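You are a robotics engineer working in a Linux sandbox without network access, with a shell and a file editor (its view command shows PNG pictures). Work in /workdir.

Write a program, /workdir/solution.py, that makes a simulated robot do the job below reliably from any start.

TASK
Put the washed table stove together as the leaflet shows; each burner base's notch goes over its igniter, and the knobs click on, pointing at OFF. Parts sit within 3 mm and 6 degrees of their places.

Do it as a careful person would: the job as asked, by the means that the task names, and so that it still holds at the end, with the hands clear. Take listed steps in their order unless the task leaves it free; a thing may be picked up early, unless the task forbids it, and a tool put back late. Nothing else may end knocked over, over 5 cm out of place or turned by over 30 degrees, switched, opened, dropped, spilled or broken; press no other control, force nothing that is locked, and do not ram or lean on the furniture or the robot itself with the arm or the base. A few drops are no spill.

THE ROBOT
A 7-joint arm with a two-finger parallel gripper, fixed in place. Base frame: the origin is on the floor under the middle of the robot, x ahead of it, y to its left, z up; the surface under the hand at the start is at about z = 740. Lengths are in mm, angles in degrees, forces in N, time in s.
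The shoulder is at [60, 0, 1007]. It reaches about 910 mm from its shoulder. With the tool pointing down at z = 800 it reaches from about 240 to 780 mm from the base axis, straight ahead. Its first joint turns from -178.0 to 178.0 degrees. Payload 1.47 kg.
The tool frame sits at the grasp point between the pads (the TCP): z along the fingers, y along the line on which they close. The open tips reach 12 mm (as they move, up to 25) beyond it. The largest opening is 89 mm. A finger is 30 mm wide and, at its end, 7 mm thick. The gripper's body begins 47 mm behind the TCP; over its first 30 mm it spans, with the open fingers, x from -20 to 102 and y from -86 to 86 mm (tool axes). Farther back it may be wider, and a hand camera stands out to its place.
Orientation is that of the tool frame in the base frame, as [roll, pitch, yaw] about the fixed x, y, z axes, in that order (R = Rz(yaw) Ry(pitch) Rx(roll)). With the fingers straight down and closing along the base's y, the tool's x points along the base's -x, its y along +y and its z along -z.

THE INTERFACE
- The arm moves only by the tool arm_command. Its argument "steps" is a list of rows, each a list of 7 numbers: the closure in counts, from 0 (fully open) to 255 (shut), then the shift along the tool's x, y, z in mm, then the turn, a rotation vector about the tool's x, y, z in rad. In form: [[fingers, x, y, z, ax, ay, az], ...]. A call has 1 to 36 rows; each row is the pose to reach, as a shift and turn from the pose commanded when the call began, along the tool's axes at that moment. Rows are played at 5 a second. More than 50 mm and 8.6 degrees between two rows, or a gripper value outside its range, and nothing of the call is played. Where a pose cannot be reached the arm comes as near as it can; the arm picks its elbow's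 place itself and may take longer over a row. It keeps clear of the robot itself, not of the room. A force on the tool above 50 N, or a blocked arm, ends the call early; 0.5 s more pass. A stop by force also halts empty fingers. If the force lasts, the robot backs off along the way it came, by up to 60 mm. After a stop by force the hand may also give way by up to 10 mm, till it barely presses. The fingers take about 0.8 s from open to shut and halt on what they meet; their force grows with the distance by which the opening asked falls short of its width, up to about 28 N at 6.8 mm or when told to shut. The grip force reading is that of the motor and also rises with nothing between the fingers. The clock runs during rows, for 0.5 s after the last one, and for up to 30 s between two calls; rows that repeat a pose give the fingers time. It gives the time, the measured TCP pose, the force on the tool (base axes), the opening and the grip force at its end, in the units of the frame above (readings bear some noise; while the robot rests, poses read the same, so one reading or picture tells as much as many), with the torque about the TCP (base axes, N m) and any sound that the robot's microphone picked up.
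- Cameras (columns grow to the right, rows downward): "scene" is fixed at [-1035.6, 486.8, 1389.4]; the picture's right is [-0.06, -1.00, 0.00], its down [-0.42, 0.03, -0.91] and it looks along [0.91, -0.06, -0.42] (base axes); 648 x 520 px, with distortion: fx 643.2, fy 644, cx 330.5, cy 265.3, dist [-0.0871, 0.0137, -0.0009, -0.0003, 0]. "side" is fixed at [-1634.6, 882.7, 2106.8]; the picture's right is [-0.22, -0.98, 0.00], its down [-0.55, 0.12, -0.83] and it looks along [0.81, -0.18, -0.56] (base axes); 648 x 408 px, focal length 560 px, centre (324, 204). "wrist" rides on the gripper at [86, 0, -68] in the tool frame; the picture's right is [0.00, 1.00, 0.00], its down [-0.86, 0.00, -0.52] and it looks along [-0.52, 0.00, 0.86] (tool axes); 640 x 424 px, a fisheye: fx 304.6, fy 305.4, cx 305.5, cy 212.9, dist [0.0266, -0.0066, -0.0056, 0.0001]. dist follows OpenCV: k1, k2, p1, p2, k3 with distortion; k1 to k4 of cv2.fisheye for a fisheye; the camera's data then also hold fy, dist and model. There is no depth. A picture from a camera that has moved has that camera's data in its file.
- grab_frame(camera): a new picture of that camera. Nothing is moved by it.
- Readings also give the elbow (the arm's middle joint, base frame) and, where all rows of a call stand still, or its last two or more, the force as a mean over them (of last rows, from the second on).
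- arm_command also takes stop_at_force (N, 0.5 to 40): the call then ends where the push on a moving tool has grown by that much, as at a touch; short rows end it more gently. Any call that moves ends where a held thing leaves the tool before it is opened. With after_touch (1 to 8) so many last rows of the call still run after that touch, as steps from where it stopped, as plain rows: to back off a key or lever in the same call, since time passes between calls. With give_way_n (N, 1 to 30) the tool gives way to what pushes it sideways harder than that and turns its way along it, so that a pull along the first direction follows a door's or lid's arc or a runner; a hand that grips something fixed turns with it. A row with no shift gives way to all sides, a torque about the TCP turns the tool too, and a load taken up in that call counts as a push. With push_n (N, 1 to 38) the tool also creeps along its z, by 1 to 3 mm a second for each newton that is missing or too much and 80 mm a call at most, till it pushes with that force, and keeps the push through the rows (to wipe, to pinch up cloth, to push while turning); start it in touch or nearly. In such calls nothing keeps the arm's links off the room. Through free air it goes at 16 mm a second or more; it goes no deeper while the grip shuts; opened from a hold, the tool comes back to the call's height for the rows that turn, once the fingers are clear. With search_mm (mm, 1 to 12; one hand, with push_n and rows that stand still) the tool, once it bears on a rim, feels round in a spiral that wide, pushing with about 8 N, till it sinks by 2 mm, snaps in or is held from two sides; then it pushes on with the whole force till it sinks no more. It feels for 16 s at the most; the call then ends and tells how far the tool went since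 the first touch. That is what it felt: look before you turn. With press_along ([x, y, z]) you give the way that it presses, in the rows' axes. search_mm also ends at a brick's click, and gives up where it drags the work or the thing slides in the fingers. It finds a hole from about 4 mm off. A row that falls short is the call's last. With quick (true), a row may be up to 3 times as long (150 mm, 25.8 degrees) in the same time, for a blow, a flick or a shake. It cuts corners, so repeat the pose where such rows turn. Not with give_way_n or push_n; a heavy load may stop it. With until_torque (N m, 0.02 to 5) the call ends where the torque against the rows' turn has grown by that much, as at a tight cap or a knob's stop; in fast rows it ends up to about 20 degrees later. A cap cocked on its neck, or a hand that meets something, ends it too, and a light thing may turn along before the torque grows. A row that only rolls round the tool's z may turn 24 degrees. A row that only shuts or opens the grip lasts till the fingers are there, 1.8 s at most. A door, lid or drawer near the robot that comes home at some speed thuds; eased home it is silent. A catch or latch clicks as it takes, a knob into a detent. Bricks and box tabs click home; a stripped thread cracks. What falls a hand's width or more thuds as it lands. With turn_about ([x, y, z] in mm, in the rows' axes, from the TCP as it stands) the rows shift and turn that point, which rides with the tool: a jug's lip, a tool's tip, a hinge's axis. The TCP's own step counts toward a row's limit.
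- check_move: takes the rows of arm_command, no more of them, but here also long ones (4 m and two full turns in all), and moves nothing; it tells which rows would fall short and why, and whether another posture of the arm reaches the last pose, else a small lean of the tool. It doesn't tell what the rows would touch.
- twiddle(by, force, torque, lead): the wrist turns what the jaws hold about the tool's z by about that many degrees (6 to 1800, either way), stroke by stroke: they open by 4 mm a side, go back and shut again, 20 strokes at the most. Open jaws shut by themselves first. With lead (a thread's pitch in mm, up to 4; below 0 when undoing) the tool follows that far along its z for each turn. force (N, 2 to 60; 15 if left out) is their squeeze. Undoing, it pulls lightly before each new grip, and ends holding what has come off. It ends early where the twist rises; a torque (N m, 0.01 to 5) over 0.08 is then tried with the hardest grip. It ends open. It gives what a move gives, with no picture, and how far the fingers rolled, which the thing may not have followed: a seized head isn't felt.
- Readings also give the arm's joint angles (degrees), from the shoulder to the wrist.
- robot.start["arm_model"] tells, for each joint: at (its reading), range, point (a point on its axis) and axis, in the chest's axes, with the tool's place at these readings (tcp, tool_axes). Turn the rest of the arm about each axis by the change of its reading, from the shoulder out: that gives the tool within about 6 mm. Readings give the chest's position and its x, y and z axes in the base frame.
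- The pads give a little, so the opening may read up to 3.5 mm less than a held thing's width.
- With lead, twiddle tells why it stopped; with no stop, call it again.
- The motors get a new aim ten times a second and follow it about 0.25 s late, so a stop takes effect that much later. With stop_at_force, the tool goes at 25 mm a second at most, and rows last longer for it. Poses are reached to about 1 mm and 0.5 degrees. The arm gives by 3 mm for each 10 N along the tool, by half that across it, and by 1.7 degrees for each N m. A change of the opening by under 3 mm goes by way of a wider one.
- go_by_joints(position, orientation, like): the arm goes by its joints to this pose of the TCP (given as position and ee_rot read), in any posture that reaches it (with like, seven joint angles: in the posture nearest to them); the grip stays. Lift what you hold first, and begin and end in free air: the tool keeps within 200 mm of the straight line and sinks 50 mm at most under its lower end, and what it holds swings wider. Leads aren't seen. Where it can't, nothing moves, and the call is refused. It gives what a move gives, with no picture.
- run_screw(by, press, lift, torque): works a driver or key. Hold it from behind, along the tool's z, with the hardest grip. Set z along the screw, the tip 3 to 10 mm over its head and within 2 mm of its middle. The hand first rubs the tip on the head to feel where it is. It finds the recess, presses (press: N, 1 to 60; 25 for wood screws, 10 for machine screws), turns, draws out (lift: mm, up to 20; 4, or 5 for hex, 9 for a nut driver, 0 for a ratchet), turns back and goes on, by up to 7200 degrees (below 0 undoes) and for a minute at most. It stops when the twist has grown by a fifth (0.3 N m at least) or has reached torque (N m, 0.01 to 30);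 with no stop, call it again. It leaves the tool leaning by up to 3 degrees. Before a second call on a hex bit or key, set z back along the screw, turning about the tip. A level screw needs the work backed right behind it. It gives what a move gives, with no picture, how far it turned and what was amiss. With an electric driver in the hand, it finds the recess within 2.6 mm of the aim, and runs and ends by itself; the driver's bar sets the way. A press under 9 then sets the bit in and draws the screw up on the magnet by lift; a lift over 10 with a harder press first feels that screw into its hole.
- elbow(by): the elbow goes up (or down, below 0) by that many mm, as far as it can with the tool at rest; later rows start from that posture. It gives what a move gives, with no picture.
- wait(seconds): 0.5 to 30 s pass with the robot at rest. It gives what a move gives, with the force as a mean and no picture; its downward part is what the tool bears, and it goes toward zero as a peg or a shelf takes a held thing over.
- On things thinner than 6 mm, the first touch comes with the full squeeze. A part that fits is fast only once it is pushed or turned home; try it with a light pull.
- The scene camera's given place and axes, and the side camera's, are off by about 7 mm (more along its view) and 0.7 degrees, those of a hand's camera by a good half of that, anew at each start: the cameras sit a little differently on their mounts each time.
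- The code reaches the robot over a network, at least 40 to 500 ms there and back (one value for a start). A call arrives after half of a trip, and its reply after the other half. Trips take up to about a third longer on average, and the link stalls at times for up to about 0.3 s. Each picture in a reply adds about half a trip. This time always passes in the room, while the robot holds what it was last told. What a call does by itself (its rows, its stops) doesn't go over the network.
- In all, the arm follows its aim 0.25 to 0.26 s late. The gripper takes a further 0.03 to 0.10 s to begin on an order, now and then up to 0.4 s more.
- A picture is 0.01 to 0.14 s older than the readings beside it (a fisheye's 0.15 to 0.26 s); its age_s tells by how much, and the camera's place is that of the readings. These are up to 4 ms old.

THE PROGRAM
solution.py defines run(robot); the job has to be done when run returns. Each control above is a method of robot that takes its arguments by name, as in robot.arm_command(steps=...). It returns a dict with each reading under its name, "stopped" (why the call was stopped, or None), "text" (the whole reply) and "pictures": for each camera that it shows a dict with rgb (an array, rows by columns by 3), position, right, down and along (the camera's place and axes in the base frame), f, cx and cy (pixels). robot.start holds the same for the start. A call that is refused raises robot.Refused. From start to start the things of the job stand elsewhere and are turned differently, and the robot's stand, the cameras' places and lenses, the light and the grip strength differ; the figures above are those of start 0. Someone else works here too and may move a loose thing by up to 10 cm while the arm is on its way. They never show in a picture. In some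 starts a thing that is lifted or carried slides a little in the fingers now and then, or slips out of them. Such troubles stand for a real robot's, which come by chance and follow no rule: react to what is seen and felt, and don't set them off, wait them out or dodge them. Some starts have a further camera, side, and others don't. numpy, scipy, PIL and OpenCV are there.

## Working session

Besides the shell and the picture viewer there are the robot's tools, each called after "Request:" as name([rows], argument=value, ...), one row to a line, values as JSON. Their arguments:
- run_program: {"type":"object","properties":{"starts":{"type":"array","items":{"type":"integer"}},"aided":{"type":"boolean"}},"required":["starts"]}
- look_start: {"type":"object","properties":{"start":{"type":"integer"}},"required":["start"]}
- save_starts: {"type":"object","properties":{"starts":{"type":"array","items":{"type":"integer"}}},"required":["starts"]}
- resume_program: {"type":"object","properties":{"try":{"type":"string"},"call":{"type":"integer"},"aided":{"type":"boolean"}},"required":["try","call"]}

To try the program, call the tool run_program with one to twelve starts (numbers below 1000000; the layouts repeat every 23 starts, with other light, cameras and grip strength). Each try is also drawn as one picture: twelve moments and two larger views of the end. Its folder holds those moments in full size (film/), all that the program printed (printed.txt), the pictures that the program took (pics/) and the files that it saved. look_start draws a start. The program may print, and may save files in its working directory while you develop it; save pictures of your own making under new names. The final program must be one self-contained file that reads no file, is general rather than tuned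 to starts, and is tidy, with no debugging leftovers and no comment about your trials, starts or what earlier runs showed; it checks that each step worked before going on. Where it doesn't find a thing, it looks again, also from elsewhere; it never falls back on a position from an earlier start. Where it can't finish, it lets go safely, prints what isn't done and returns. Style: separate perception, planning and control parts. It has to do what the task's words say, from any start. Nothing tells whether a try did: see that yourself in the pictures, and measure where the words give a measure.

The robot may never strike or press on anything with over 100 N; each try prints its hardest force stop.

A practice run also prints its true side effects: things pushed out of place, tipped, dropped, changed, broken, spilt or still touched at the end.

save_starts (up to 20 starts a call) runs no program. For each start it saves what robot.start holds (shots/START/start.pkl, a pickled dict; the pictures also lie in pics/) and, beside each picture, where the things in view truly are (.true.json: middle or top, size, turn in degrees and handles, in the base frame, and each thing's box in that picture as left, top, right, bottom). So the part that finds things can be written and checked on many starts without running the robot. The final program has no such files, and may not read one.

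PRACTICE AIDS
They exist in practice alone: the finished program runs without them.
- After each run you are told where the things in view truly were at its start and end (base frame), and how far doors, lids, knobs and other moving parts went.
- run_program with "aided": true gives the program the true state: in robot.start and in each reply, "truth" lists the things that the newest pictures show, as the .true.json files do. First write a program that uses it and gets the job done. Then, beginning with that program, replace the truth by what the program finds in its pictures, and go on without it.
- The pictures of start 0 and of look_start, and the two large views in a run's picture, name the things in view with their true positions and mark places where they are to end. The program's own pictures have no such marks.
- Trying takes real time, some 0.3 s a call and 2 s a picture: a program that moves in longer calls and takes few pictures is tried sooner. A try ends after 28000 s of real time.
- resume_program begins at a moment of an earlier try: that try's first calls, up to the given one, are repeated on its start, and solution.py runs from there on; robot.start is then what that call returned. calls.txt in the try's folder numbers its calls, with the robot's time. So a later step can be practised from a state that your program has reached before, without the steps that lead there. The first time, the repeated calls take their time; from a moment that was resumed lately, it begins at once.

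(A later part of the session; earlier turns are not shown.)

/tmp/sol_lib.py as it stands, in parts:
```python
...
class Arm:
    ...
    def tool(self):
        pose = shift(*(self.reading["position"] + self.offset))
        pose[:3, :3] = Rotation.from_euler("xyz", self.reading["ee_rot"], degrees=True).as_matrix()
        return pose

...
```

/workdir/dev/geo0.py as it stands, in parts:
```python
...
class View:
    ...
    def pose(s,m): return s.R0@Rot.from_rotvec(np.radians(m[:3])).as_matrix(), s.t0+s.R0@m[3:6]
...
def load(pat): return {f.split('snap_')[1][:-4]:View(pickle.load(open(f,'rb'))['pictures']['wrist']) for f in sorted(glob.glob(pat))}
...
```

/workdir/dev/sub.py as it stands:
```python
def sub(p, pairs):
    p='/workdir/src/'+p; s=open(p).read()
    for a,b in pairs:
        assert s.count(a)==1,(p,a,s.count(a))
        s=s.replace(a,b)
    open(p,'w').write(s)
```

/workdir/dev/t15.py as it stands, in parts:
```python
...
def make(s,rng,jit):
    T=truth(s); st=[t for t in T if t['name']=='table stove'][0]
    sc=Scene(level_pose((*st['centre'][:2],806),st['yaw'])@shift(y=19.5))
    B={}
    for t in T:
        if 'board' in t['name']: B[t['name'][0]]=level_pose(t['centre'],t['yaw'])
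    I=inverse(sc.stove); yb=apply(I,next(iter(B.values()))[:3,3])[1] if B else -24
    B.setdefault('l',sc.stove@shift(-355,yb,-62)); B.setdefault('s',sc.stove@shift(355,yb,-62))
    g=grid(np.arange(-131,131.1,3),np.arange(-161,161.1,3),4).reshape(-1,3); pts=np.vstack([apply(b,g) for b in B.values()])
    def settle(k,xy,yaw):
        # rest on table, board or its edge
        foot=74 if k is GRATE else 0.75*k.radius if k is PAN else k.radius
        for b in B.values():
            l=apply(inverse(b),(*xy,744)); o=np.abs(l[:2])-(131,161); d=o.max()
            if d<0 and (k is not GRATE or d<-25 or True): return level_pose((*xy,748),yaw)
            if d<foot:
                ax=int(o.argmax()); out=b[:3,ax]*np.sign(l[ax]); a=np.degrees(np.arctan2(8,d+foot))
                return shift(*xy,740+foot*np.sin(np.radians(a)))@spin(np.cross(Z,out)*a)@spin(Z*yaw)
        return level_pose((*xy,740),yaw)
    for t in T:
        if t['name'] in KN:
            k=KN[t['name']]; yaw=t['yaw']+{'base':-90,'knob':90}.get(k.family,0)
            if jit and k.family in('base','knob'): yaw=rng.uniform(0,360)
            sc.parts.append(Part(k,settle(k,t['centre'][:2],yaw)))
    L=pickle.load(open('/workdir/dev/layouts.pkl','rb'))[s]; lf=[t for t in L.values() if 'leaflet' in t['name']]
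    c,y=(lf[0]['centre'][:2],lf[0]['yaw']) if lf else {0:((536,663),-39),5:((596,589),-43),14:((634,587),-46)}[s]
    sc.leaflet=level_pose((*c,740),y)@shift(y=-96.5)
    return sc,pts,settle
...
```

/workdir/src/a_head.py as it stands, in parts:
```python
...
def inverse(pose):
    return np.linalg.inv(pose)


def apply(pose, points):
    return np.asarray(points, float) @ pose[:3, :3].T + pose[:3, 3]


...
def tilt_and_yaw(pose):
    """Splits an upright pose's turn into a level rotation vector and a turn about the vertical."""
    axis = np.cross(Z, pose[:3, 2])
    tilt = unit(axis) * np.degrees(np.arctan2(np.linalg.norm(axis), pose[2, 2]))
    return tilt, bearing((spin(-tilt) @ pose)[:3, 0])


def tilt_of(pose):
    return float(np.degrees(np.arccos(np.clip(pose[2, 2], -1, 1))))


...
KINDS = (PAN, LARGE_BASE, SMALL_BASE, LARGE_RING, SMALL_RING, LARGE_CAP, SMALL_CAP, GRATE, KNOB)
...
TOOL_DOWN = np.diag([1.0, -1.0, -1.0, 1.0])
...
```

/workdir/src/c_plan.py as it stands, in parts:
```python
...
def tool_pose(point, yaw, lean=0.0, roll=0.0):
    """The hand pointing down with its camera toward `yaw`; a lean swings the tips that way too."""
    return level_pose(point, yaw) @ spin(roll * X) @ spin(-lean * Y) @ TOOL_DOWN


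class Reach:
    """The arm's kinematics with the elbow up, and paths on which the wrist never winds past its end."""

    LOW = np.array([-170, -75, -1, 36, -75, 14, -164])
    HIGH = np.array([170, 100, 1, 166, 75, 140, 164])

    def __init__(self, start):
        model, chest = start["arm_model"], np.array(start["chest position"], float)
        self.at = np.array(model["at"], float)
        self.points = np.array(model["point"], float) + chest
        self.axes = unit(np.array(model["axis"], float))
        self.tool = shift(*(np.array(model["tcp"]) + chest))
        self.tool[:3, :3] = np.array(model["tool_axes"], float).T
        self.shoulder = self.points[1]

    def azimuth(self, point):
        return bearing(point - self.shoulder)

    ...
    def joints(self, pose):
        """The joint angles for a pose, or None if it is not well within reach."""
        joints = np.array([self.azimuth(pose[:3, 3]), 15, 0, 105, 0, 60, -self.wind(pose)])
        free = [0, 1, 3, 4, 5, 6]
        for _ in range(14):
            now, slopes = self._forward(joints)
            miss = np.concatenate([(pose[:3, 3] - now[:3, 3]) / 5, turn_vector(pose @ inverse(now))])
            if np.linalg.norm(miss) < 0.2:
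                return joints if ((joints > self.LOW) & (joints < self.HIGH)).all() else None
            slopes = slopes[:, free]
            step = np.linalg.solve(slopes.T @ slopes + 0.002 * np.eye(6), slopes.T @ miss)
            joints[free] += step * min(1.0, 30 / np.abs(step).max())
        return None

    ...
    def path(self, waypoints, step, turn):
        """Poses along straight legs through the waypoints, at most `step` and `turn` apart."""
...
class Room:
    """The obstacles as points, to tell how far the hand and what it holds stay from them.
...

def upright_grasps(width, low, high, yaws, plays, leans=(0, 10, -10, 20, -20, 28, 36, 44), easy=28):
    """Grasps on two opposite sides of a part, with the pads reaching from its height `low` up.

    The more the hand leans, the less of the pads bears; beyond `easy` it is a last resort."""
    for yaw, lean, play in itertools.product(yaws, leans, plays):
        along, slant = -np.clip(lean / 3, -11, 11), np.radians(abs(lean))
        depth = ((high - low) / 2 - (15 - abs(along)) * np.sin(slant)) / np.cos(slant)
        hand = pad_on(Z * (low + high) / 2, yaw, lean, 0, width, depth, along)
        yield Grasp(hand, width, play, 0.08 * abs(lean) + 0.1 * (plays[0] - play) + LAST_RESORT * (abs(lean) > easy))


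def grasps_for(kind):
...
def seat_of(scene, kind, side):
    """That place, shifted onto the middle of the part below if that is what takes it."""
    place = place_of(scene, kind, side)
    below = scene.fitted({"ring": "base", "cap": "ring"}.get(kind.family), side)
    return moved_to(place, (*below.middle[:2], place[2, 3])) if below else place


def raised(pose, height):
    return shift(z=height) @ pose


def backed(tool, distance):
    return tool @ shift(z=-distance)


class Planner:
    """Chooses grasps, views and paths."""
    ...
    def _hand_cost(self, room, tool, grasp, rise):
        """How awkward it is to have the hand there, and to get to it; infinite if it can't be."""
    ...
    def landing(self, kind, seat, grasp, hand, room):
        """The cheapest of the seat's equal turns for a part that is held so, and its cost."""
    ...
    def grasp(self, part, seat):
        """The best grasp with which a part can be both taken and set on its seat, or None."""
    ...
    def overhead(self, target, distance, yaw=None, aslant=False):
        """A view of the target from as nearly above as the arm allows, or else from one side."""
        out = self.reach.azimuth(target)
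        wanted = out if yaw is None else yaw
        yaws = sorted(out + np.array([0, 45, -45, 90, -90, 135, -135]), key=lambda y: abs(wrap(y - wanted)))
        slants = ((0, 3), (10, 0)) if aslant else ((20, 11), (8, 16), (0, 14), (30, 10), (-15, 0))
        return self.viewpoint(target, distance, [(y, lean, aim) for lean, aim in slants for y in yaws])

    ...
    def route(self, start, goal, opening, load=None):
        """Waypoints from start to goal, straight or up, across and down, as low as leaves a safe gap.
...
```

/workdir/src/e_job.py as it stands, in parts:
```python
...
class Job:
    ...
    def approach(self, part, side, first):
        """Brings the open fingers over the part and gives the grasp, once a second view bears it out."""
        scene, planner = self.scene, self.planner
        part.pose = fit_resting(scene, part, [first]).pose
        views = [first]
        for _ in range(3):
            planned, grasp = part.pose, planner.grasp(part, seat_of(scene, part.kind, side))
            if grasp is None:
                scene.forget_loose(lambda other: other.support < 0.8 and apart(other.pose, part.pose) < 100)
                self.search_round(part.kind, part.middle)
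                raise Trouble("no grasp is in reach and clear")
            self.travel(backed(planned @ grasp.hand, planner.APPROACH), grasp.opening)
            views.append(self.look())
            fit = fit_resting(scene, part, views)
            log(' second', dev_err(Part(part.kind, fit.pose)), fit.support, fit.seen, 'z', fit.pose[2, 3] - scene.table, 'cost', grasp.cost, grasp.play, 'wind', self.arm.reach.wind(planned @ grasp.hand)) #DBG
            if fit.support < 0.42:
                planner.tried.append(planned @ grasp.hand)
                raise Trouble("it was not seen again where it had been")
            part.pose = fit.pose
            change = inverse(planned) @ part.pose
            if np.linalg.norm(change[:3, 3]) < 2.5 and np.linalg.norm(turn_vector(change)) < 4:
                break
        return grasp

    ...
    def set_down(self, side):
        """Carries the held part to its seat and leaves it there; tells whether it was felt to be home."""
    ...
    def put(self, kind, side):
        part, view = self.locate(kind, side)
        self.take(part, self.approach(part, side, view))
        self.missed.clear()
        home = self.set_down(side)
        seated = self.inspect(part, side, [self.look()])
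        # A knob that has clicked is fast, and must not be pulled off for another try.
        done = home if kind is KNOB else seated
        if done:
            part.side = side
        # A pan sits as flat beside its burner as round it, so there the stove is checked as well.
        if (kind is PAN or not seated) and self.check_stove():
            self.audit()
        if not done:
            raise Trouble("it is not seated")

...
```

```bash
cd /workdir/dev; cat > /tmp/e.py <<'EOF'
import sys; sys.path.insert(0,'/workdir/dev')
from sub import sub
sub('c_plan.py',[
('''    LOW = np.array([-170, -75, -1, 36, -75, 14, -164])
    HIGH = np.array([170, 100, 1, 166, 75, 140, 164])
''','''    USUAL = np.array([[-170, -75, -1, 36, -75, 14, -164], [170, 100, 1, 166, 75, 140, 164]])
    UTMOST = np.array([[-170, -75, -1, 24, -75, 5, -164], [170, 100, 1, 176, 75, 140, 164]])
'''),
("        self.shoulder = self.points[1]\n","        self.shoulder = self.points[1]\n        self.limits = self.USUAL\n"),
("return joints if ((joints > self.LOW) & (joints < self.HIGH)).all() else None","return joints if ((joints > self.limits[0]) & (joints < self.limits[1])).all() else None"),
("leans=(0, 10, -10, 20, -20, 28, 36, 44)","leans=(0, 5, -5, 10, -10, 20, -20, 28, 36, 44)"),
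])
sub('e_job.py',[
('''            if grasp is None:
                scene.forget_loose''','''            if grasp is None:
                self.arm.reach.limits = Reach.UTMOST
                scene.forget_loose'''),
('''        home = self.set_down(side)
''','''        home = self.set_down(side)
        self.arm.reach.limits = Reach.USUAL
'''),
])
EOF
python3 /tmp/e.py; cat > t61.py <<'EOF'
from lib import *
for f in sorted(glob.glob('/tmp/ng2/*.pkl')+glob.glob('/tmp/ng/*.pkl'))[int(sys.argv[1])::2]:
    s,sc,p,side,at=pickle.load(open(f,'rb'))
    K={k.name:k for k in KINDS}
    for q in sc.parts: q.kind=K[q.kind.name]
    S=pickle.load(open(f'/workdir/shots/{s}/start.pkl','rb')); P=Planner(Reach(S),sc)
    seat=seat_of(sc,p.kind,side); g=P.grasp(p,seat); how='usual'
    if g is None: P.reach.limits=Reach.UTMOST; g=P.grasp(p,seat); how='utmost'
    l=apply(inverse(sc.stove),p.pose[:3,3]); more=''
    if g is None:
        room=Room(sc,p); rise=max(30.0, sc.top + 20 - p.pose[2, 3])
        how='NONE picks %d'%sum(P._hand_cost(room,p.pose@g.hand,g,rise)<99 for g in grasps_for(p.kind))
    else:
        k=p.kind; tool=p.pose@g.hand; at=tool_pose(sc.at(0,-40,170),P.reach.azimuth(sc.at(0,-40)))
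        v=P.overhead(p.middle,130+0.8*k.radius,tilt_and_yaw(tool@TOOL_DOWN)[1])
        if v is None or P.route(at,v,89) is None: more+=' NOVIEW'
        else: at=v
        if P.route(at,backed(tool,40),89) is None: more+=' NOAPP'
        land=P.landing(k,seat,g,g.hand,Room(sc,p))[1]
        if P.route(raised(tool,k.lead_in+12),raised(land@g.hand,k.lead_in+15),g.width,(p,inverse(g.hand))) is None: more+=' NOCARRY'
        if how=='usual' and not more: continue
        more+=' lean %.0f '%tilt_of(g.hand@TOOL_DOWN)+str(P.reach.joints(tool).round()[3:6])
    print(f[5:-4],'(%.0f,%.0f t%.0f r%.0f)'%(l[0],l[1],tilt_of(p.pose),np.linalg.norm((p.pose[:3,3]-P.reach.shoulder)[:2])),how,more,flush=True)
EOF
ls /tmp/ng /tmp/ng2 | wc -l; (timeout 560 python3 t61.py 0 > /tmp/b0.txt 2>&1 &) ; timeout 560 python3 t61.py 1 > /tmp/b1.txt 2>&1; sleep 15; cat /tmp/b0.txt /tmp/b1.txt | sort
```

```text
62
ng/11_13_ring1_0 (192,-177 t0 r349) NONE picks 0 
ng/21_11_pan0_1 (-486,-32 t10 r771) utmost  lean 16 [ 39. -17.  67.]
ng/21_12_cap0_1 (-278,222 t0 r846) utmost  lean 36 [ 26. -20.  37.]
ng/22_12_knob1_1 (144,-192 t0 r275) utmost  lean 20 [172. -56.  20.]
ng/2_11_cap0_0 (-311,167 t14 r817) NONE picks 0 
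ng/3_12_cap0_0 (-192,134 t0 r732) NONE picks 0 
ng/7_11_cap0_0 (-324,166 t0 r829) NONE picks 0 
ng/8_12_grate1_1 (519,174 t4 r918) NONE picks 0 
ng/8_13_grate1_0 (489,196 t3 r919) NONE picks 0 
ng2/13_ring1_1 (200,-175 t0 r333) NONE picks 0 
ng2/15_knob1_11 (200,-183 t0 r281) utmost  lean 10 [165.  22.  28.]
ng2/15_knob1_2 (197,-183 t0 r280) utmost  lean 10 [166.  22.  28.]
ng2/17_knob1_4 (202,-177 t0 r351) NONE picks 0 
ng2/18_knob1_1 (153,-174 t0 r293) utmost  lean 10 [173.   9.   7.]
ng2/18_knob1_2 (160,-177 t0 r289) utmost  lean 10 [173.  20.   8.]
ng2/18_knob1_5 (129,-203 t0 r266) utmost  lean 5 [174.   4.  18.]
ng2/18_ring1_1 (150,-187 t0 r279) utmost  lean 10 [174.  25.   9.]
ng2/1_knob1_4 (39,-173 t0 r345) utmost  lean 10 [163.   7.   8.]
ng2/22_knob1_2 (107,-178 t0 r294) utmost  lean 10 [173.   6.   7.]
ng2/22_knob1_9 (220,-179 t20 r293) utmost  lean 20 [174.  -9.  10.]
ng2/3_knob1_3 (163,-178 t0 r333) utmost  lean 10 [165.  -6.  10.]
ng2/6_knob1_2 (196,-173 t0 r359) NONE picks 0 
```

```bash
cd /workdir; md5sum solution.py dev/solution_v4.py; wc -l src/*.py; cat dev/build.sh; ls dev | head -150
```

```text
b0c0f28efaa44d09c9766739195802c5  solution.py
b0c0f28efaa44d09c9766739195802c5  dev/solution_v4.py
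  275 src/a_head.py
  764 src/b_percept.py
  375 src/c_plan.py
  152 src/d_control.py
  521 src/e_job.py
 2087 total
#!/bin/bash
# usage: build.sh            -> clean build
#        build.sh dev [more] -> with the practice hook and log lines
cd /workdir
if [ "$1" = dev ]; then shift; cat src/[a-z]_*.py dev/hook.py "$@" > solution.py; else cat src/[a-z]_*.py | grep -v '#DBG$' > solution.py; fi
python3 -c "import ast;ast.parse(open('/workdir/solution.py').read())"; wc -l solution.py
ba0.py
base.py
build.sh
crop.py
geo0.py
hook.py
layouts.pkl
lib.py
lint.py
m10.npy
mont.py
orth.py
prof.py
rp.py
score.py
show.py
solution_v1.py
solution_v2.py
solution_v3.py
solution_v4.py
sub.py
t1.py
t10.py
t11.py
t12.py
t13.py
t14.py
t15.py
t16.py
t17.py
t18.py
t19.py
t2.py
t20.py
t21.py
t22.py
t3.py
t30.py
t31.py
t32.py
t33.py
t34.py
t35.py
t36.py
t37.py
t38.py
t39.py
t4.py
t40.py
t41.py
t42.py
t43.py
t44.py
t45.py
t46.py
t5.py
t50.py
t51.py
t52.py
t53.py
t54.py
t55.py
t56.py
t57.py
t58.py
t59.py
t6.py
t60.py
t61.py
t7.py
t8.py
t9.py
x_drop.py
x_ins.py
x_lean.py
x_slip.py
x_small.py
x_steep.py
x_steep2.py
x_survey.py
x_unroll.py
```

```bash
cd /workdir; cat src/a_head.py src/c_plan.py
```

```text
"""Puts the table stove together: pans, burner bases, flame rings, caps, grates, knobs.

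Perception fits outline models of the parts to the wrist camera's pictures, planning picks
views, grasps and paths that are in reach and clear, control moves the arm, and the job at
the end ties them together. Lengths are in mm, angles in degrees, poses are 4 x 4 matrices.
"""
import itertools
from collections import Counter
from contextlib import suppress
from dataclasses import dataclass, field

import cv2
import numpy as np
from scipy.spatial.transform import Rotation

# ======================================================================================
# Geometry
# ======================================================================================

X, Y, Z = np.eye(3)


def shift(x=0.0, y=0.0, z=0.0):
    pose = np.eye(4)
    pose[:3, 3] = x, y, z
    return pose


def spin(vector):
    """The turn about a rotation vector that is given in degrees."""
    pose = np.eye(4)
    pose[:3, :3] = cv2.Rodrigues(np.radians(np.asarray(vector, float)))[0]
    return pose


def inverse(pose):
    return np.linalg.inv(pose)


def apply(pose, points):
    return np.asarray(points, float) @ pose[:3, :3].T + pose[:3, 3]


def wrap(angle, period=360.0):
    return (angle + period / 2) % period - period / 2


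def unit(vectors):
    return vectors / (np.linalg.norm(vectors, axis=-1, keepdims=True) + 1e-12)


def radial(angles):
    a = np.radians(angles)
    return np.stack([np.cos(a), np.sin(a), np.zeros_like(a)], -1)


def bearing(vector):
    return float(np.degrees(np.arctan2(vector[1], vector[0])))


def turn_vector(pose):
    return Rotation.from_matrix(pose[:3, :3]).as_rotvec(degrees=True)


def tilt_and_yaw(pose):
    """Splits an upright pose's turn into a level rotation vector and a turn about the vertical."""
    axis = np.cross(Z, pose[:3, 2])
    tilt = unit(axis) * np.degrees(np.arctan2(np.linalg.norm(axis), pose[2, 2]))
    return tilt, bearing((spin(-tilt) @ pose)[:3, 0])


def tilt_of(pose):
    return float(np.degrees(np.arccos(np.clip(pose[2, 2], -1, 1))))


def level_pose(point, yaw):
    return shift(*point) @ spin(Z * yaw)


def moved_to(pose, point):
    return shift(*(np.asarray(point) - pose[:3, 3])) @ pose


def apart(a, b):
    return float(np.linalg.norm(a[:2, 3] - b[:2, 3]))


def grid(xs, ys, z):
    x, y = np.meshgrid(xs, ys)
    return np.stack([x, y, np.full_like(x, z, dtype=float)], -1)


def box_corners(box):
    return np.array(list(itertools.product(*zip(*box))), float)


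# ======================================================================================
# What the things and the hand measure
# ======================================================================================


@dataclass(frozen=True)
class Kind:
    """A sort of part. Its frame is at the middle of its foot, x toward its notch or pointer."""
    name: str
    family: str
    radius: float
    height: float
    bore: float = 0.0
    seat: float = 0.0       # height of its foot over the stove's top, once in place
    lead_in: float = 0.0    # height over that seat at which it begins to engage
    period: float = 0.0     # the turn after which it looks the same; 0 if it is round


PAN = Kind("drip pan", "pan", 59.5, 14, 27.2, 0, 20)
LARGE_BASE = Kind("large burner base", "base", 29.1, 17, 11, 5, 15, 360)
SMALL_BASE = Kind("small burner base", "base", 23.1, 17, 8.5, 5, 15, 360)
LARGE_RING = Kind("large flame ring", "ring", 26.8, 12, 16.5, 17, 5)
SMALL_RING = Kind("small flame ring", "ring", 20.8, 12, 14, 17, 5)
LARGE_CAP = Kind("large burner cap", "cap", 28.9, 14, 0, 23, 6)
SMALL_CAP = Kind("small burner cap", "cap", 22.9, 14, 0, 23, 6)
GRATE = Kind("wire grate", "grate", 108, 50, 0, 0, 8, 90)
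KNOB = Kind("gas knob", "knob", 18, 24, 0, 3, 10, 360)
KINDS = (PAN, LARGE_BASE, SMALL_BASE, LARGE_RING, SMALL_RING, LARGE_CAP, SMALL_CAP, GRATE, KNOB)

BASE_BODY, NOTCH_DEPTH, NOTCH_HALF = 12.2, 8.0, 3.7
CAP_SPIGOT = 6.0
KNOB_SKIRT, KNOB_BAR, KNOB_STRIPE = 10.0, (17.0, 6.0), 25.0
PAN_LIP, PAN_PINCH = 7.0, 56.6
WIRE, GRATE_HALF, PRONG_HEIGHT, PRONG_TIP = 3.35, 74.0, 46.4, 34.0
GRATE_WIRES = np.array([apply(spin(Z * (45 + 90 * k)), ends) for k in range(4) for ends in (
    [(104.6, 0, 3.5), (0, 104.6, 3.5)],
    [(104.6, 0, 3.5), (97.5, 0, 40)],
    [(97.5, 0, 40), (86, 0, PRONG_HEIGHT)],
    [(86, 0, PRONG_HEIGHT), (PRONG_TIP, 0, PRONG_HEIGHT)])])

# The stove's frame lies in its top, midway between the jets: x to the small burner, y to OFF.
STOVE_HEIGHT, STOVE_X, STOVE_Y = 66.0, (-200.0, 200.0), (-146.0, 94.0)
BURNER_X, JET_RADII, STEM_Y = (-98.0, 98.0), (9.75, 7.27), -120.0
RIB_FACES, RIB_HEIGHT = np.array([-84.0, -78.0, 78.0, 84.0]), 5.0
BOARD_HEIGHT = 8.0
# The leaflet is a card stand behind the stove; its frame is at the middle of its front edge.
LEAFLET_HALF, LEAFLET_HEIGHT, LEAFLET_SLOPE = 210.0, 265.0, 0.5
TABLE_GUESS = 740.0

TOOL_DOWN = np.diag([1.0, -1.0, -1.0, 1.0])
FULL_OPENING = 89.0
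CAMERA_PLACE, CAMERA_SLANT = np.array([86.5, 0.0, -67.7]), 31.1


def tip_reach(opening):
    """How far the fingertips stand beyond the TCP; they swing on links of 55 mm."""
    return float(np.sqrt(55.0 ** 2 - (opening / 2 - 9.0) ** 2) - 30.0)


def finger_boxes(opening):
    """Boxes, as low and high corners in the tool frame, that enclose both fingers."""
    tip, pad = tip_reach(opening), opening / 2
    boxes = []
    for half, thick, start, end in ((15, 7.5, 0, 14), (15, 13, 14, 30), (16, 21, 30, 46), (18, 36, 46, 75)):
        boxes.append([(-half, pad, tip - end), (half, pad + thick, tip - start)])
        boxes.append([(-half, -pad - thick, tip - end), (half, -pad, tip - start)])
    return np.array(boxes, float)


HAND_BOXES = np.array([[(-20, -86, -110), (20, 86, -47)],
                       [(0, -24, -125), (104, 24, -47)],
                       [(-45, -62, -290), (45, 62, -77)]], float)


def kind_cloud(kind):
    """Points on a part's surface, in its own frame."""
    if kind is GRATE:
        steps = np.linspace(0, 1, 24)[:, None, None]
        axes = (GRATE_WIRES[:, 0] * (1 - steps) + GRATE_WIRES[:, 1] * steps).reshape(-1, 3)
        return np.vstack([axes + WIRE * way for way in (X, -X, Y, -Y, Z)] + [axes - WIRE * Z])
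    ring = radial(np.arange(0, 360, 5.0 if kind is PAN else 10.0))
    if kind is KNOB:
        bar = grid(np.linspace(-KNOB_BAR[0], KNOB_BAR[0], 6), (-KNOB_BAR[1], KNOB_BAR[1]), kind.height)
        return np.vstack([ring * kind.radius, ring * kind.radius + KNOB_SKIRT * Z, bar.reshape(-1, 3)])
    if kind is PAN:
        return np.vstack([ring * kind.radius + kind.height * Z, ring * kind.radius + 4 * Z, ring * 42 + 3 * Z])
    shoulder = BASE_BODY if kind.family == "base" else kind.height
    foot = CAP_SPIGOT if kind.family == "cap" else 0
    return np.vstack([ring * kind.radius + foot * Z, ring * kind.radius + shoulder * Z,
                      ring * 15 + kind.height * Z, ring * 14])


CLOUDS = {kind: kind_cloud(kind) for kind in KINDS}


@dataclass(eq=False)
class Part:
    kind: Kind
    pose: np.ndarray
    support: float = 1.0
    side: int = None    # the burner that it has been put on

    @property
    def middle(self):
        return apply(self.pose, Z * self.kind.height / 2)


@dataclass(eq=False)
class Scene:
    """What is known of the table: the stove, the parts, the boards that they dry on, and the leaflet."""
    stove: np.ndarray
    white: np.ndarray = field(default_factory=lambda: np.ones(3))
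    parts: list = field(default_factory=list)
    boards: np.ndarray = field(default_factory=lambda: np.zeros((0, 3)))
    leaflet: np.ndarray = None

    @property
    def top(self):
        return self.stove[2, 3]

    @property
    def table(self):
        return self.top - STOVE_HEIGHT

    @property
    def back(self):
        return bearing(self.stove[:3, 1])

    @property
    def loose(self):
        return [part for part in self.parts if part.side is None]

    def still_loose(self, kind):
        """How many parts of this kind have yet to be put in place."""
        done = sum(part.kind is kind and part.side is not None for part in self.parts)
        return (2 if kind in (PAN, GRATE, KNOB) else 1) - done

    def side_of(self, point):
        return int(apply(inverse(self.stove), point)[0] > 0)

    def at(self, x, y, z=0.0):
        return apply(self.stove, (x, y, z))

    def over_stove(self, points, margin=0.0):
        x, y, _ = np.moveaxis(apply(inverse(self.stove), points), -1, 0)
        return (np.abs(x) < STOVE_X[1] + margin) & (y > STOVE_Y[0] - margin) & (y < STOVE_Y[1] + margin)

    def hides(self, points, eye):
        """Which of the points the stove's body hides from an eye above it."""
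        share = (self.top - points[..., 2:]) / np.maximum(eye[2] - points[..., 2:], 1.0)
        return (points[..., 2] < self.top - 20) & self.over_stove(points + share * (eye - points), 1.0)

    def fitted(self, family, side):
        """The part of this family that has been put on a burner, or None."""
        return next((part for part in self.parts if part.kind.family == family and part.side == side), None)

    def could_be_loose(self, seen):
        """Whether a part could lie where it seems to, and is not one that has been put in place already."""
        x, y, z = apply(inverse(self.stove), seen.pose[:3, 3])
        if self.over_stove(seen.middle):
            fitted = filter(None, (self.fitted(seen.kind.family, side) for side in (0, 1)))
            return -5 < z < 55 and not any(apart(seen.pose, part.pose) < 12 for part in fitted)
        on_leaflet = abs(x) < 190 and y > 205
        propped = seen.kind.radius * np.sin(np.radians(tilt_of(seen.pose))) * self.over_stove(seen.middle, seen.kind.radius)
        return y > -260 and -20 < z + STOVE_HEIGHT < 30 + propped and not on_leaflet

    def is_dubious(self, part):
        """Whether a loose part may be a mere likeness; a bare burner looks much like a base."""
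        return part.support < (0.85 if self.over_stove(part.middle) else 0.65)

    def forget_loose(self, unwanted):
        self.parts = [part for part in self.parts if part.side is not None or not unwanted(part)]

    def move_stove(self, pose):
        for part in self.parts:
            if part.side is not None:
                part.pose = pose @ inverse(self.stove) @ part.pose
        self.stove = pose



# ======================================================================================
# Planning: the arm's reach
# ======================================================================================


def tool_pose(point, yaw, lean=0.0, roll=0.0):
    """The hand pointing down with its camera toward `yaw`; a lean swings the tips that way too."""
    return level_pose(point, yaw) @ spin(roll * X) @ spin(-lean * Y) @ TOOL_DOWN


class Reach:
    """The arm's kinematics with the elbow up, and paths on which the wrist never winds past its end."""

    USUAL = np.array([[-170, -75, -1, 36, -75, 14, -164], [170, 100, 1, 166, 75, 140, 164]])
    UTMOST = np.array([[-170, -75, -1, 24, -75, 5, -164], [170, 100, 1, 176, 75, 140, 164]])

    def __init__(self, start):
        model, chest = start["arm_model"], np.array(start["chest position"], float)
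        self.at = np.array(model["at"], float)
        self.points = np.array(model["point"], float) + chest
        self.axes = unit(np.array(model["axis"], float))
        self.tool = shift(*(np.array(model["tcp"]) + chest))
        self.tool[:3, :3] = np.array(model["tool_axes"], float).T
        self.shoulder = self.points[1]
        self.limits = self.USUAL

    def azimuth(self, point):
        return bearing(point - self.shoulder)

    def wind(self, pose):
        """How far the camera is turned from facing straight away from the shoulder."""
        return wrap(tilt_and_yaw(pose @ TOOL_DOWN)[1] - self.azimuth(pose[:3, 3]))

    def _forward(self, joints):
        pose, points, axes = np.eye(4), [], []
        for point, axis, angle in zip(self.points, self.axes, joints - self.at):
            points.append(apply(pose, point))
            axes.append(pose[:3, :3] @ axis)
            turn = spin(axis * angle)
            turn[:3, 3] = point - turn[:3, :3] @ point
            pose = pose @ turn
        pose, axes = pose @ self.tool, np.array(axes)
        return pose, np.hstack([np.radians(np.cross(axes, pose[:3, 3] - points)) / 5, axes]).T

    def joints(self, pose):
        """The joint angles for a pose, or None if it is not well within reach."""
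        joints = np.array([self.azimuth(pose[:3, 3]), 15, 0, 105, 0, 60, -self.wind(pose)])
        free = [0, 1, 3, 4, 5, 6]
        for _ in range(14):
            now, slopes = self._forward(joints)
            miss = np.concatenate([(pose[:3, 3] - now[:3, 3]) / 5, turn_vector(pose @ inverse(now))])
            if np.linalg.norm(miss) < 0.2:
                return joints if ((joints > self.limits[0]) & (joints < self.limits[1])).all() else None
            slopes = slopes[:, free]
            step = np.linalg.solve(slopes.T @ slopes + 0.002 * np.eye(6), slopes.T @ miss)
            joints[free] += step * min(1.0, 30 / np.abs(step).max())
        return None

    def reaches(self, *poses):
        return all(self.joints(pose) is not None for pose in poses)

    def path(self, waypoints, step, turn):
        """Poses along straight legs through the waypoints, at most `step` and `turn` apart."""
        marks = []
        for pose in waypoints:
            tilt = tilt_and_yaw(pose @ TOOL_DOWN)[0]
            marks.append(np.r_[pose[:3, 3], tilt, self.azimuth(pose[:3, 3]) + self.wind(pose)])
        poses = []
        for a, b in zip(marks, marks[1:]):
            count = int(np.ceil(max(np.linalg.norm((b - a)[:3]) / step, np.linalg.norm((b - a)[3:]) / turn, 1)))
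            for mark in np.linspace(a, b, count + 1)[1:]:
                poses.append(shift(*mark[:3]) @ spin(mark[3:6]) @ spin(mark[6] * Z) @ TOOL_DOWN)
        return poses


def view_pose(target, distance, yaw, lean, aim=0.0):
    """The tool pose that shows the target from a distance, `aim` degrees off the fingers' side."""
    turned = tool_pose((0, 0, 0), yaw, lean)
    slant = np.radians(CAMERA_SLANT - aim)
    sight = np.array([-np.sin(slant), 0, np.cos(slant)])
    return moved_to(turned, np.asarray(target) - apply(turned, CAMERA_PLACE + distance * sight))


# ======================================================================================
# Planning: room for the hand
# ======================================================================================


def stove_cloud():
    xs, ys = np.linspace(*STOVE_X, 68), np.linspace(*STOVE_Y, 41)
    walls = [grid(a, b, z) for a, b in ((xs, STOVE_Y), (STOVE_X, ys)) for z in (0, -15, -30, -45, -60)]
    studs = [grid(BURNER_X, (0,), 20), grid(BURNER_X, (STEM_Y,), 13), grid((140, 150, 160), (107,), -30)]
    along = np.linspace(-22, 22, 8)
    ribs = [grid(x + a, b, RIB_HEIGHT) for x in BURNER_X for a, b in ((along, RIB_FACES), (RIB_FACES, along))]
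    return np.vstack([points.reshape(-1, 3) for points in walls + studs + ribs + [grid(xs[::3], ys[::3], 0)]])


def leaflet_cloud(half_width):
    """The leaflet's sloping face and its two sides, in its own frame."""
    xs, depth = np.linspace(-half_width, half_width, 32), LEAFLET_SLOPE * LEAFLET_HEIGHT
    points = []
    for z in np.linspace(0, LEAFLET_HEIGHT, 20):
        points += [grid(xs, (LEAFLET_SLOPE * z,), z), grid(xs[[0, -1]], np.arange(LEAFLET_SLOPE * z, depth, 20), z)]
    return np.vstack([each.reshape(-1, 3) for each in points])


def box_gap(points, boxes):
    """The least distance from some points to some boxes; below 0 if one is inside."""
    if not len(points):
        return np.inf
    over = np.abs(points[:, None] - boxes.mean(1)) - (boxes[:, 1] - boxes[:, 0]) / 2
    return float((np.linalg.norm(np.maximum(over, 0), axis=2) + np.minimum(over.max(2), 0)).min())


def lowest_tip(tool, opening):
    return apply(tool, np.vstack([box_corners(box) for box in finger_boxes(opening)[:2]]))[:, 2].min()


class Room:
    """The obstacles as points, to tell how far the hand and what it holds stay from them.

    The leaflet's sides are known less well, so they count as a margin to keep to, not as a wall."""

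    FIXED = stove_cloud()

    def __init__(self, scene, without=None):
        clouds = [apply(part.pose, CLOUDS[part.kind]) for part in scene.parts if part is not without]
        leaflet, doubt = scene.leaflet, 0.0
        if leaflet is None:
            leaflet, doubt = scene.stove @ shift(y=155, z=-STOVE_HEIGHT), 20.0
        clouds += [apply(scene.stove, self.FIXED), apply(leaflet, leaflet_cloud(LEAFLET_HALF - 15 - doubt)), scene.boards]
        self.points = np.vstack(clouds)
        self.margin = apply(leaflet, leaflet_cloud(LEAFLET_HALF + doubt))
        self.table = scene.table

    @staticmethod
    def _hand_gap(points, tool, opening):
        local = apply(inverse(tool), points)
        local = local[(np.abs(local - (30, 0, -130)) < (110, 120, 190)).all(1)]
        return min(box_gap(local[local[:, 2] > -95], finger_boxes(opening)), box_gap(local, HAND_BOXES) - 4)

    def gap(self, tool, opening):
        if lowest_tip(tool, opening) < self.table + 0.3:
            return -1.0
        return min(self._hand_gap(self.points, tool, opening), 30.0)

    def side_gap(self, tool, opening):
        """The gap to what stands higher than the fingertips."""
        return min(self._hand_gap(self.points[self.points[:, 2] > lowest_tip(tool, opening)], tool, opening), 30.0)

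    def leaflet_gap(self, tool, opening):
        return min(self._hand_gap(self.margin, tool, opening), 30.0)

    def load_gap(self, kind, pose):
        half = GRATE_HALF + WIRE if kind is GRATE else kind.radius
        local = apply(inverse(pose), self.points)
        if kind is not GRATE:
            local = np.column_stack([np.hypot(local[:, 0], local[:, 1]), np.zeros(len(local)), local[:, 2]])
        return box_gap(local, np.array([[(-half, -half, 0), (half, half, kind.height)]], float))


# ======================================================================================
# Planning: grasps, views and paths
# ======================================================================================

LAST_RESORT = 8.0


@dataclass(eq=False)
class Grasp:
    hand: np.ndarray    # the tool's pose in the part's frame
    width: float        # of the part between the pads
    play: float         # how much wider the fingers come and go
    cost: float

    @property
    def opening(self):
        return self.width + self.play


def pad_on(point, yaw, lean, roll, width, depth, along=0.0):
    """The tool pose that has a point between the pads, `depth` from their ends."""
    return tool_pose(point, yaw, lean, roll) @ shift(x=-along, z=depth - tip_reach(width))


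def upright_grasps(width, low, high, yaws, plays, leans=(0, 5, -5, 10, -10, 20, -20, 28, 36, 44), easy=28):
    """Grasps on two opposite sides of a part, with the pads reaching from its height `low` up.

    The more the hand leans, the less of the pads bears; beyond `easy` it is a last resort."""
    for yaw, lean, play in itertools.product(yaws, leans, plays):
        along, slant = -np.clip(lean / 3, -11, 11), np.radians(abs(lean))
        depth = ((high - low) / 2 - (15 - abs(along)) * np.sin(slant)) / np.cos(slant)
        hand = pad_on(Z * (low + high) / 2, yaw, lean, 0, width, depth, along)
        yield Grasp(hand, width, play, 0.08 * abs(lean) + 0.1 * (plays[0] - play) + LAST_RESORT * (abs(lean) > easy))


def grasps_for(kind):
    yaws = np.arange(0, 360, 10.0)
    if kind is PAN:
        pinches = list(upright_grasps(5, PAN_LIP, kind.height, (90, -90), (10,), (0, 8, -8, 16), easy=8))
        return [Grasp(spin(Z * yaw) @ shift(PAN_PINCH) @ pinch.hand, pinch.width, pinch.play, 3 * pinch.cost)
                for yaw in yaws for pinch in pinches]
    if kind is GRATE:
        rolls = (0, 10, -10, 20, -20)
        return [Grasp(pad_on(radial(yaw) * 52 + PRONG_HEIGHT * Z, yaw + turn, lean, roll, 2 * WIRE, 20), 2 * WIRE, 16,
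                      0.06 * np.hypot(lean, roll) + (turn == 0) + LAST_RESORT * (lean > 20))
                for yaw, turn, lean, roll in itertools.product((45, 135, 225, 315), (180, 0), rolls + (30, 40), rolls)]
    low, high = {"base": (2, BASE_BODY), "ring": (2, kind.height), "cap": (4, kind.height),
                 "knob": (1.5, KNOB_SKIRT)}[kind.family]
    grasps = list(upright_grasps(2 * kind.radius, low, high, yaws, (14, 8)))
    if kind.family == "base":
        for grasp in grasps:
            grasp.cost += 2 * grasp.hand[0, 1] ** 4
    if kind is KNOB:
        # Pads that meet the bar's corners turn the knob after they have closed.
        for grasp in grasps:
            grasp.cost += 6 * (5 < abs(wrap(bearing(grasp.hand[:3, 1]), 180)) < 45)
        grasps += upright_grasps(2 * KNOB_BAR[0], KNOB_SKIRT + 1.2, kind.height, (90, -90), (14, 8))
        for grasp in grasps:
            grasp.cost += 2.5
        grasps += upright_grasps(2 * KNOB_BAR[1], KNOB_SKIRT + 1.2, kind.height, (0, 180), (14, 8))
    return grasps


def place_of(scene, kind, side):
    """Where a part is to end, with its notch to the igniter in front or its pointer to OFF."""
    point = scene.at(BURNER_X[side], STEM_Y if kind is KNOB else 0, kind.seat)
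    return level_pose(point, scene.back + (180 if kind.family == "base" else 0))


def seat_of(scene, kind, side):
    """That place, shifted onto the middle of the part below if that is what takes it."""
    place = place_of(scene, kind, side)
    below = scene.fitted({"ring": "base", "cap": "ring"}.get(kind.family), side)
    return moved_to(place, (*below.middle[:2], place[2, 3])) if below else place


def raised(pose, height):
    return shift(z=height) @ pose


def backed(tool, distance):
    return tool @ shift(z=-distance)


class Planner:
    """Chooses grasps, views and paths."""

    APPROACH, EASY_REACH = 40.0, 480.0

    def __init__(self, reach, scene):
        self.reach, self.scene = reach, scene
        self.tried = []     # tool poses of earlier grasps; a second attempt avoids them

    def _hand_cost(self, room, tool, grasp, rise):
        """How awkward it is to have the hand there, and to get to it; infinite if it can't be."""
        wind = abs(self.reach.wind(tool))
        if wind > 160 or min(room.gap(tool, grasp.width), room.gap(tool, grasp.opening)) < 0.3:
            return np.inf
        gap = min(room.side_gap(backed(tool, back), grasp.opening) for back in (0, 15, self.APPROACH))
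        if gap < 1 or not self.reach.reaches(tool, backed(tool, self.APPROACH), raised(tool, rise)):
            return np.inf
        margin = min(room.leaflet_gap(pose, grasp.opening) for pose in (tool, backed(tool, self.APPROACH)))
        return 0.6 * max(0, 9 - gap) + 0.4 * max(0, 15 - margin) + (wind / 120) ** 2

    def landing(self, kind, seat, grasp, hand, room):
        """The cheapest of the seat's equal turns for a part that is held so, and its cost."""
        seats = [seat @ spin(Z * turn) for turn in np.arange(0, 360, kind.period or 15)]
        best = np.inf, None
        for pose in sorted(seats, key=lambda pose: abs(self.reach.wind(pose @ hand))):
            if (self.reach.wind(pose @ hand) / 120) ** 2 < best[0] - 0.05:
                best = min(best, (self._hand_cost(room, pose @ hand, grasp, 60), pose), key=lambda pair: pair[0])
        return best

    def grasp(self, part, seat):
        """The best grasp with which a part can be both taken and set on its seat, or None."""
        room = Room(self.scene, without=part)
        rise = max(30.0, self.scene.top + 20 - part.pose[2, 3])

        def least(grasp):
            return grasp.cost + (self.reach.wind(part.pose @ grasp.hand) / 120) ** 2

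        best = np.inf, None
        for grasp in sorted(grasps_for(part.kind), key=least):
            if least(grasp) >= best[0]:
                break
            tool = part.pose @ grasp.hand
            cost = grasp.cost + self._hand_cost(room, tool, grasp, rise)
            cost += 1.5 * self.scene.hides(part.pose[:3, 3], apply(tool, CAMERA_PLACE))
            cost += 3 * sum(apart(tool, other) < 12 and tool[:3, 0] @ other[:3, 0] > 0.9 for other in self.tried)
            if cost < best[0] - 0.05:
                cost += self.landing(part.kind, seat, grasp, grasp.hand, room)[0]
                best = min(best, (cost, grasp), key=lambda pair: pair[0])
        return best[1]

    def perches(self, azimuth):
        """Poses high above the table: where the upper arm is upright and can roll on the spot, and farther out."""
        return [tool_pose((*(self.reach.shoulder + distance * radial(azimuth))[:2], self.scene.table + 360), azimuth)
                for distance in (self.EASY_REACH, self.EASY_REACH + 100)]

    def viewpoint(self, target, distance, choices):
        """The first of the (yaw, lean, aim) choices that is in reach and clear, or None."""
        room = Room(self.scene)
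        for extra, (yaw, lean, aim) in itertools.product((0, 35, 70), choices):
            pose = view_pose(target, distance + extra, yaw, lean, aim)
            gap = min(room.gap(pose, FULL_OPENING), room.leaflet_gap(pose, FULL_OPENING))
            if gap >= 12 and self.reach.reaches(pose):
                return pose
        return None

    def overhead(self, target, distance, yaw=None, aslant=False):
        """A view of the target from as nearly above as the arm allows, or else from one side."""
        out = self.reach.azimuth(target)
        wanted = out if yaw is None else yaw
        yaws = sorted(out + np.array([0, 45, -45, 90, -90, 135, -135]), key=lambda y: abs(wrap(y - wanted)))
        slants = ((0, 3), (10, 0)) if aslant else ((20, 11), (8, 16), (0, 14), (30, 10), (-15, 0))
        return self.viewpoint(target, distance, [(y, lean, aim) for lean, aim in slants for y in yaws])

    def _climb(self, pose, z):
        """Waypoints up to the height z: straight above the pose, then toward easy reach if they must."""
        top = raised(pose, max(0.0, z - pose[2, 3]))
        if z <= pose[2, 3] or self.reach.reaches(top):
            return [top]
        out = (pose[:3, 3] - self.reach.shoulder) * (1, 1, 0)
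        easier = shift(*(unit(out) * np.sign(self.EASY_REACH - np.linalg.norm(out)) * 12))
        poses = [pose]
        while pose[2, 3] < z - 0.1:
            pose = raised(pose, min(20.0, z - pose[2, 3]))
            for _ in range(8):
                if self.reach.reaches(pose):
                    break
                pose = easier @ pose
            poses = poses + [pose] if apart(pose, poses[0]) > 1 else [pose]
        return poses

    def route(self, start, goal, opening, load=None):
        """Waypoints from start to goal, straight or up, across and down, as low as leaves a safe gap.

        `load` is the part in the fingers and its pose in the tool's frame."""
        room = Room(self.scene, load[0] if load else None)

        def gap(pose):
            margin = room.leaflet_gap(pose, opening)
            hand = min(room.gap(pose, opening), max(margin, 4 + 0.02 * margin))
            return min(hand, room.load_gap(load[0].kind, pose @ load[1])) if load else hand

        def inward(pose):
            x, y, _ = apply(inverse(self.scene.stove), pose[:3, 3])
            return moved_to(pose, (*self.scene.at(x, np.clip(y, -60, 0))[:2], pose[2, 3]))

        def ways():
            yield [start, goal]
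            lowest, highest = sorted((start[2, 3], goal[2, 3]))
            for z in np.r_[np.arange(lowest + 20, highest, 20), highest + np.array([0, 25, 50, 80, 120])]:
                up, down = self._climb(start, z), self._climb(goal, z)[::-1]
                yield up + down
                yield up + [inward(up[-1]), inward(down[0])] + down

        best = 2.0, None
        for way in ways():
            poses = [way[0]] + self.reach.path(way, 20, 12)
            least = np.inf
            for pose in poses:
                least = min(least, gap(pose))
                if least <= best[0]:
                    break
            if least > best[0] and self.reach.reaches(*(pose for pose in poses[::3] + way if not np.allclose(pose, start))):
                best = least, way + [goal]
                if least >= 14:
                    break
        if best[1] is None:
            return None
        return [pose for before, pose in zip([start] + best[1], best[1]) if not np.allclose(before, pose)] or [goal]
```

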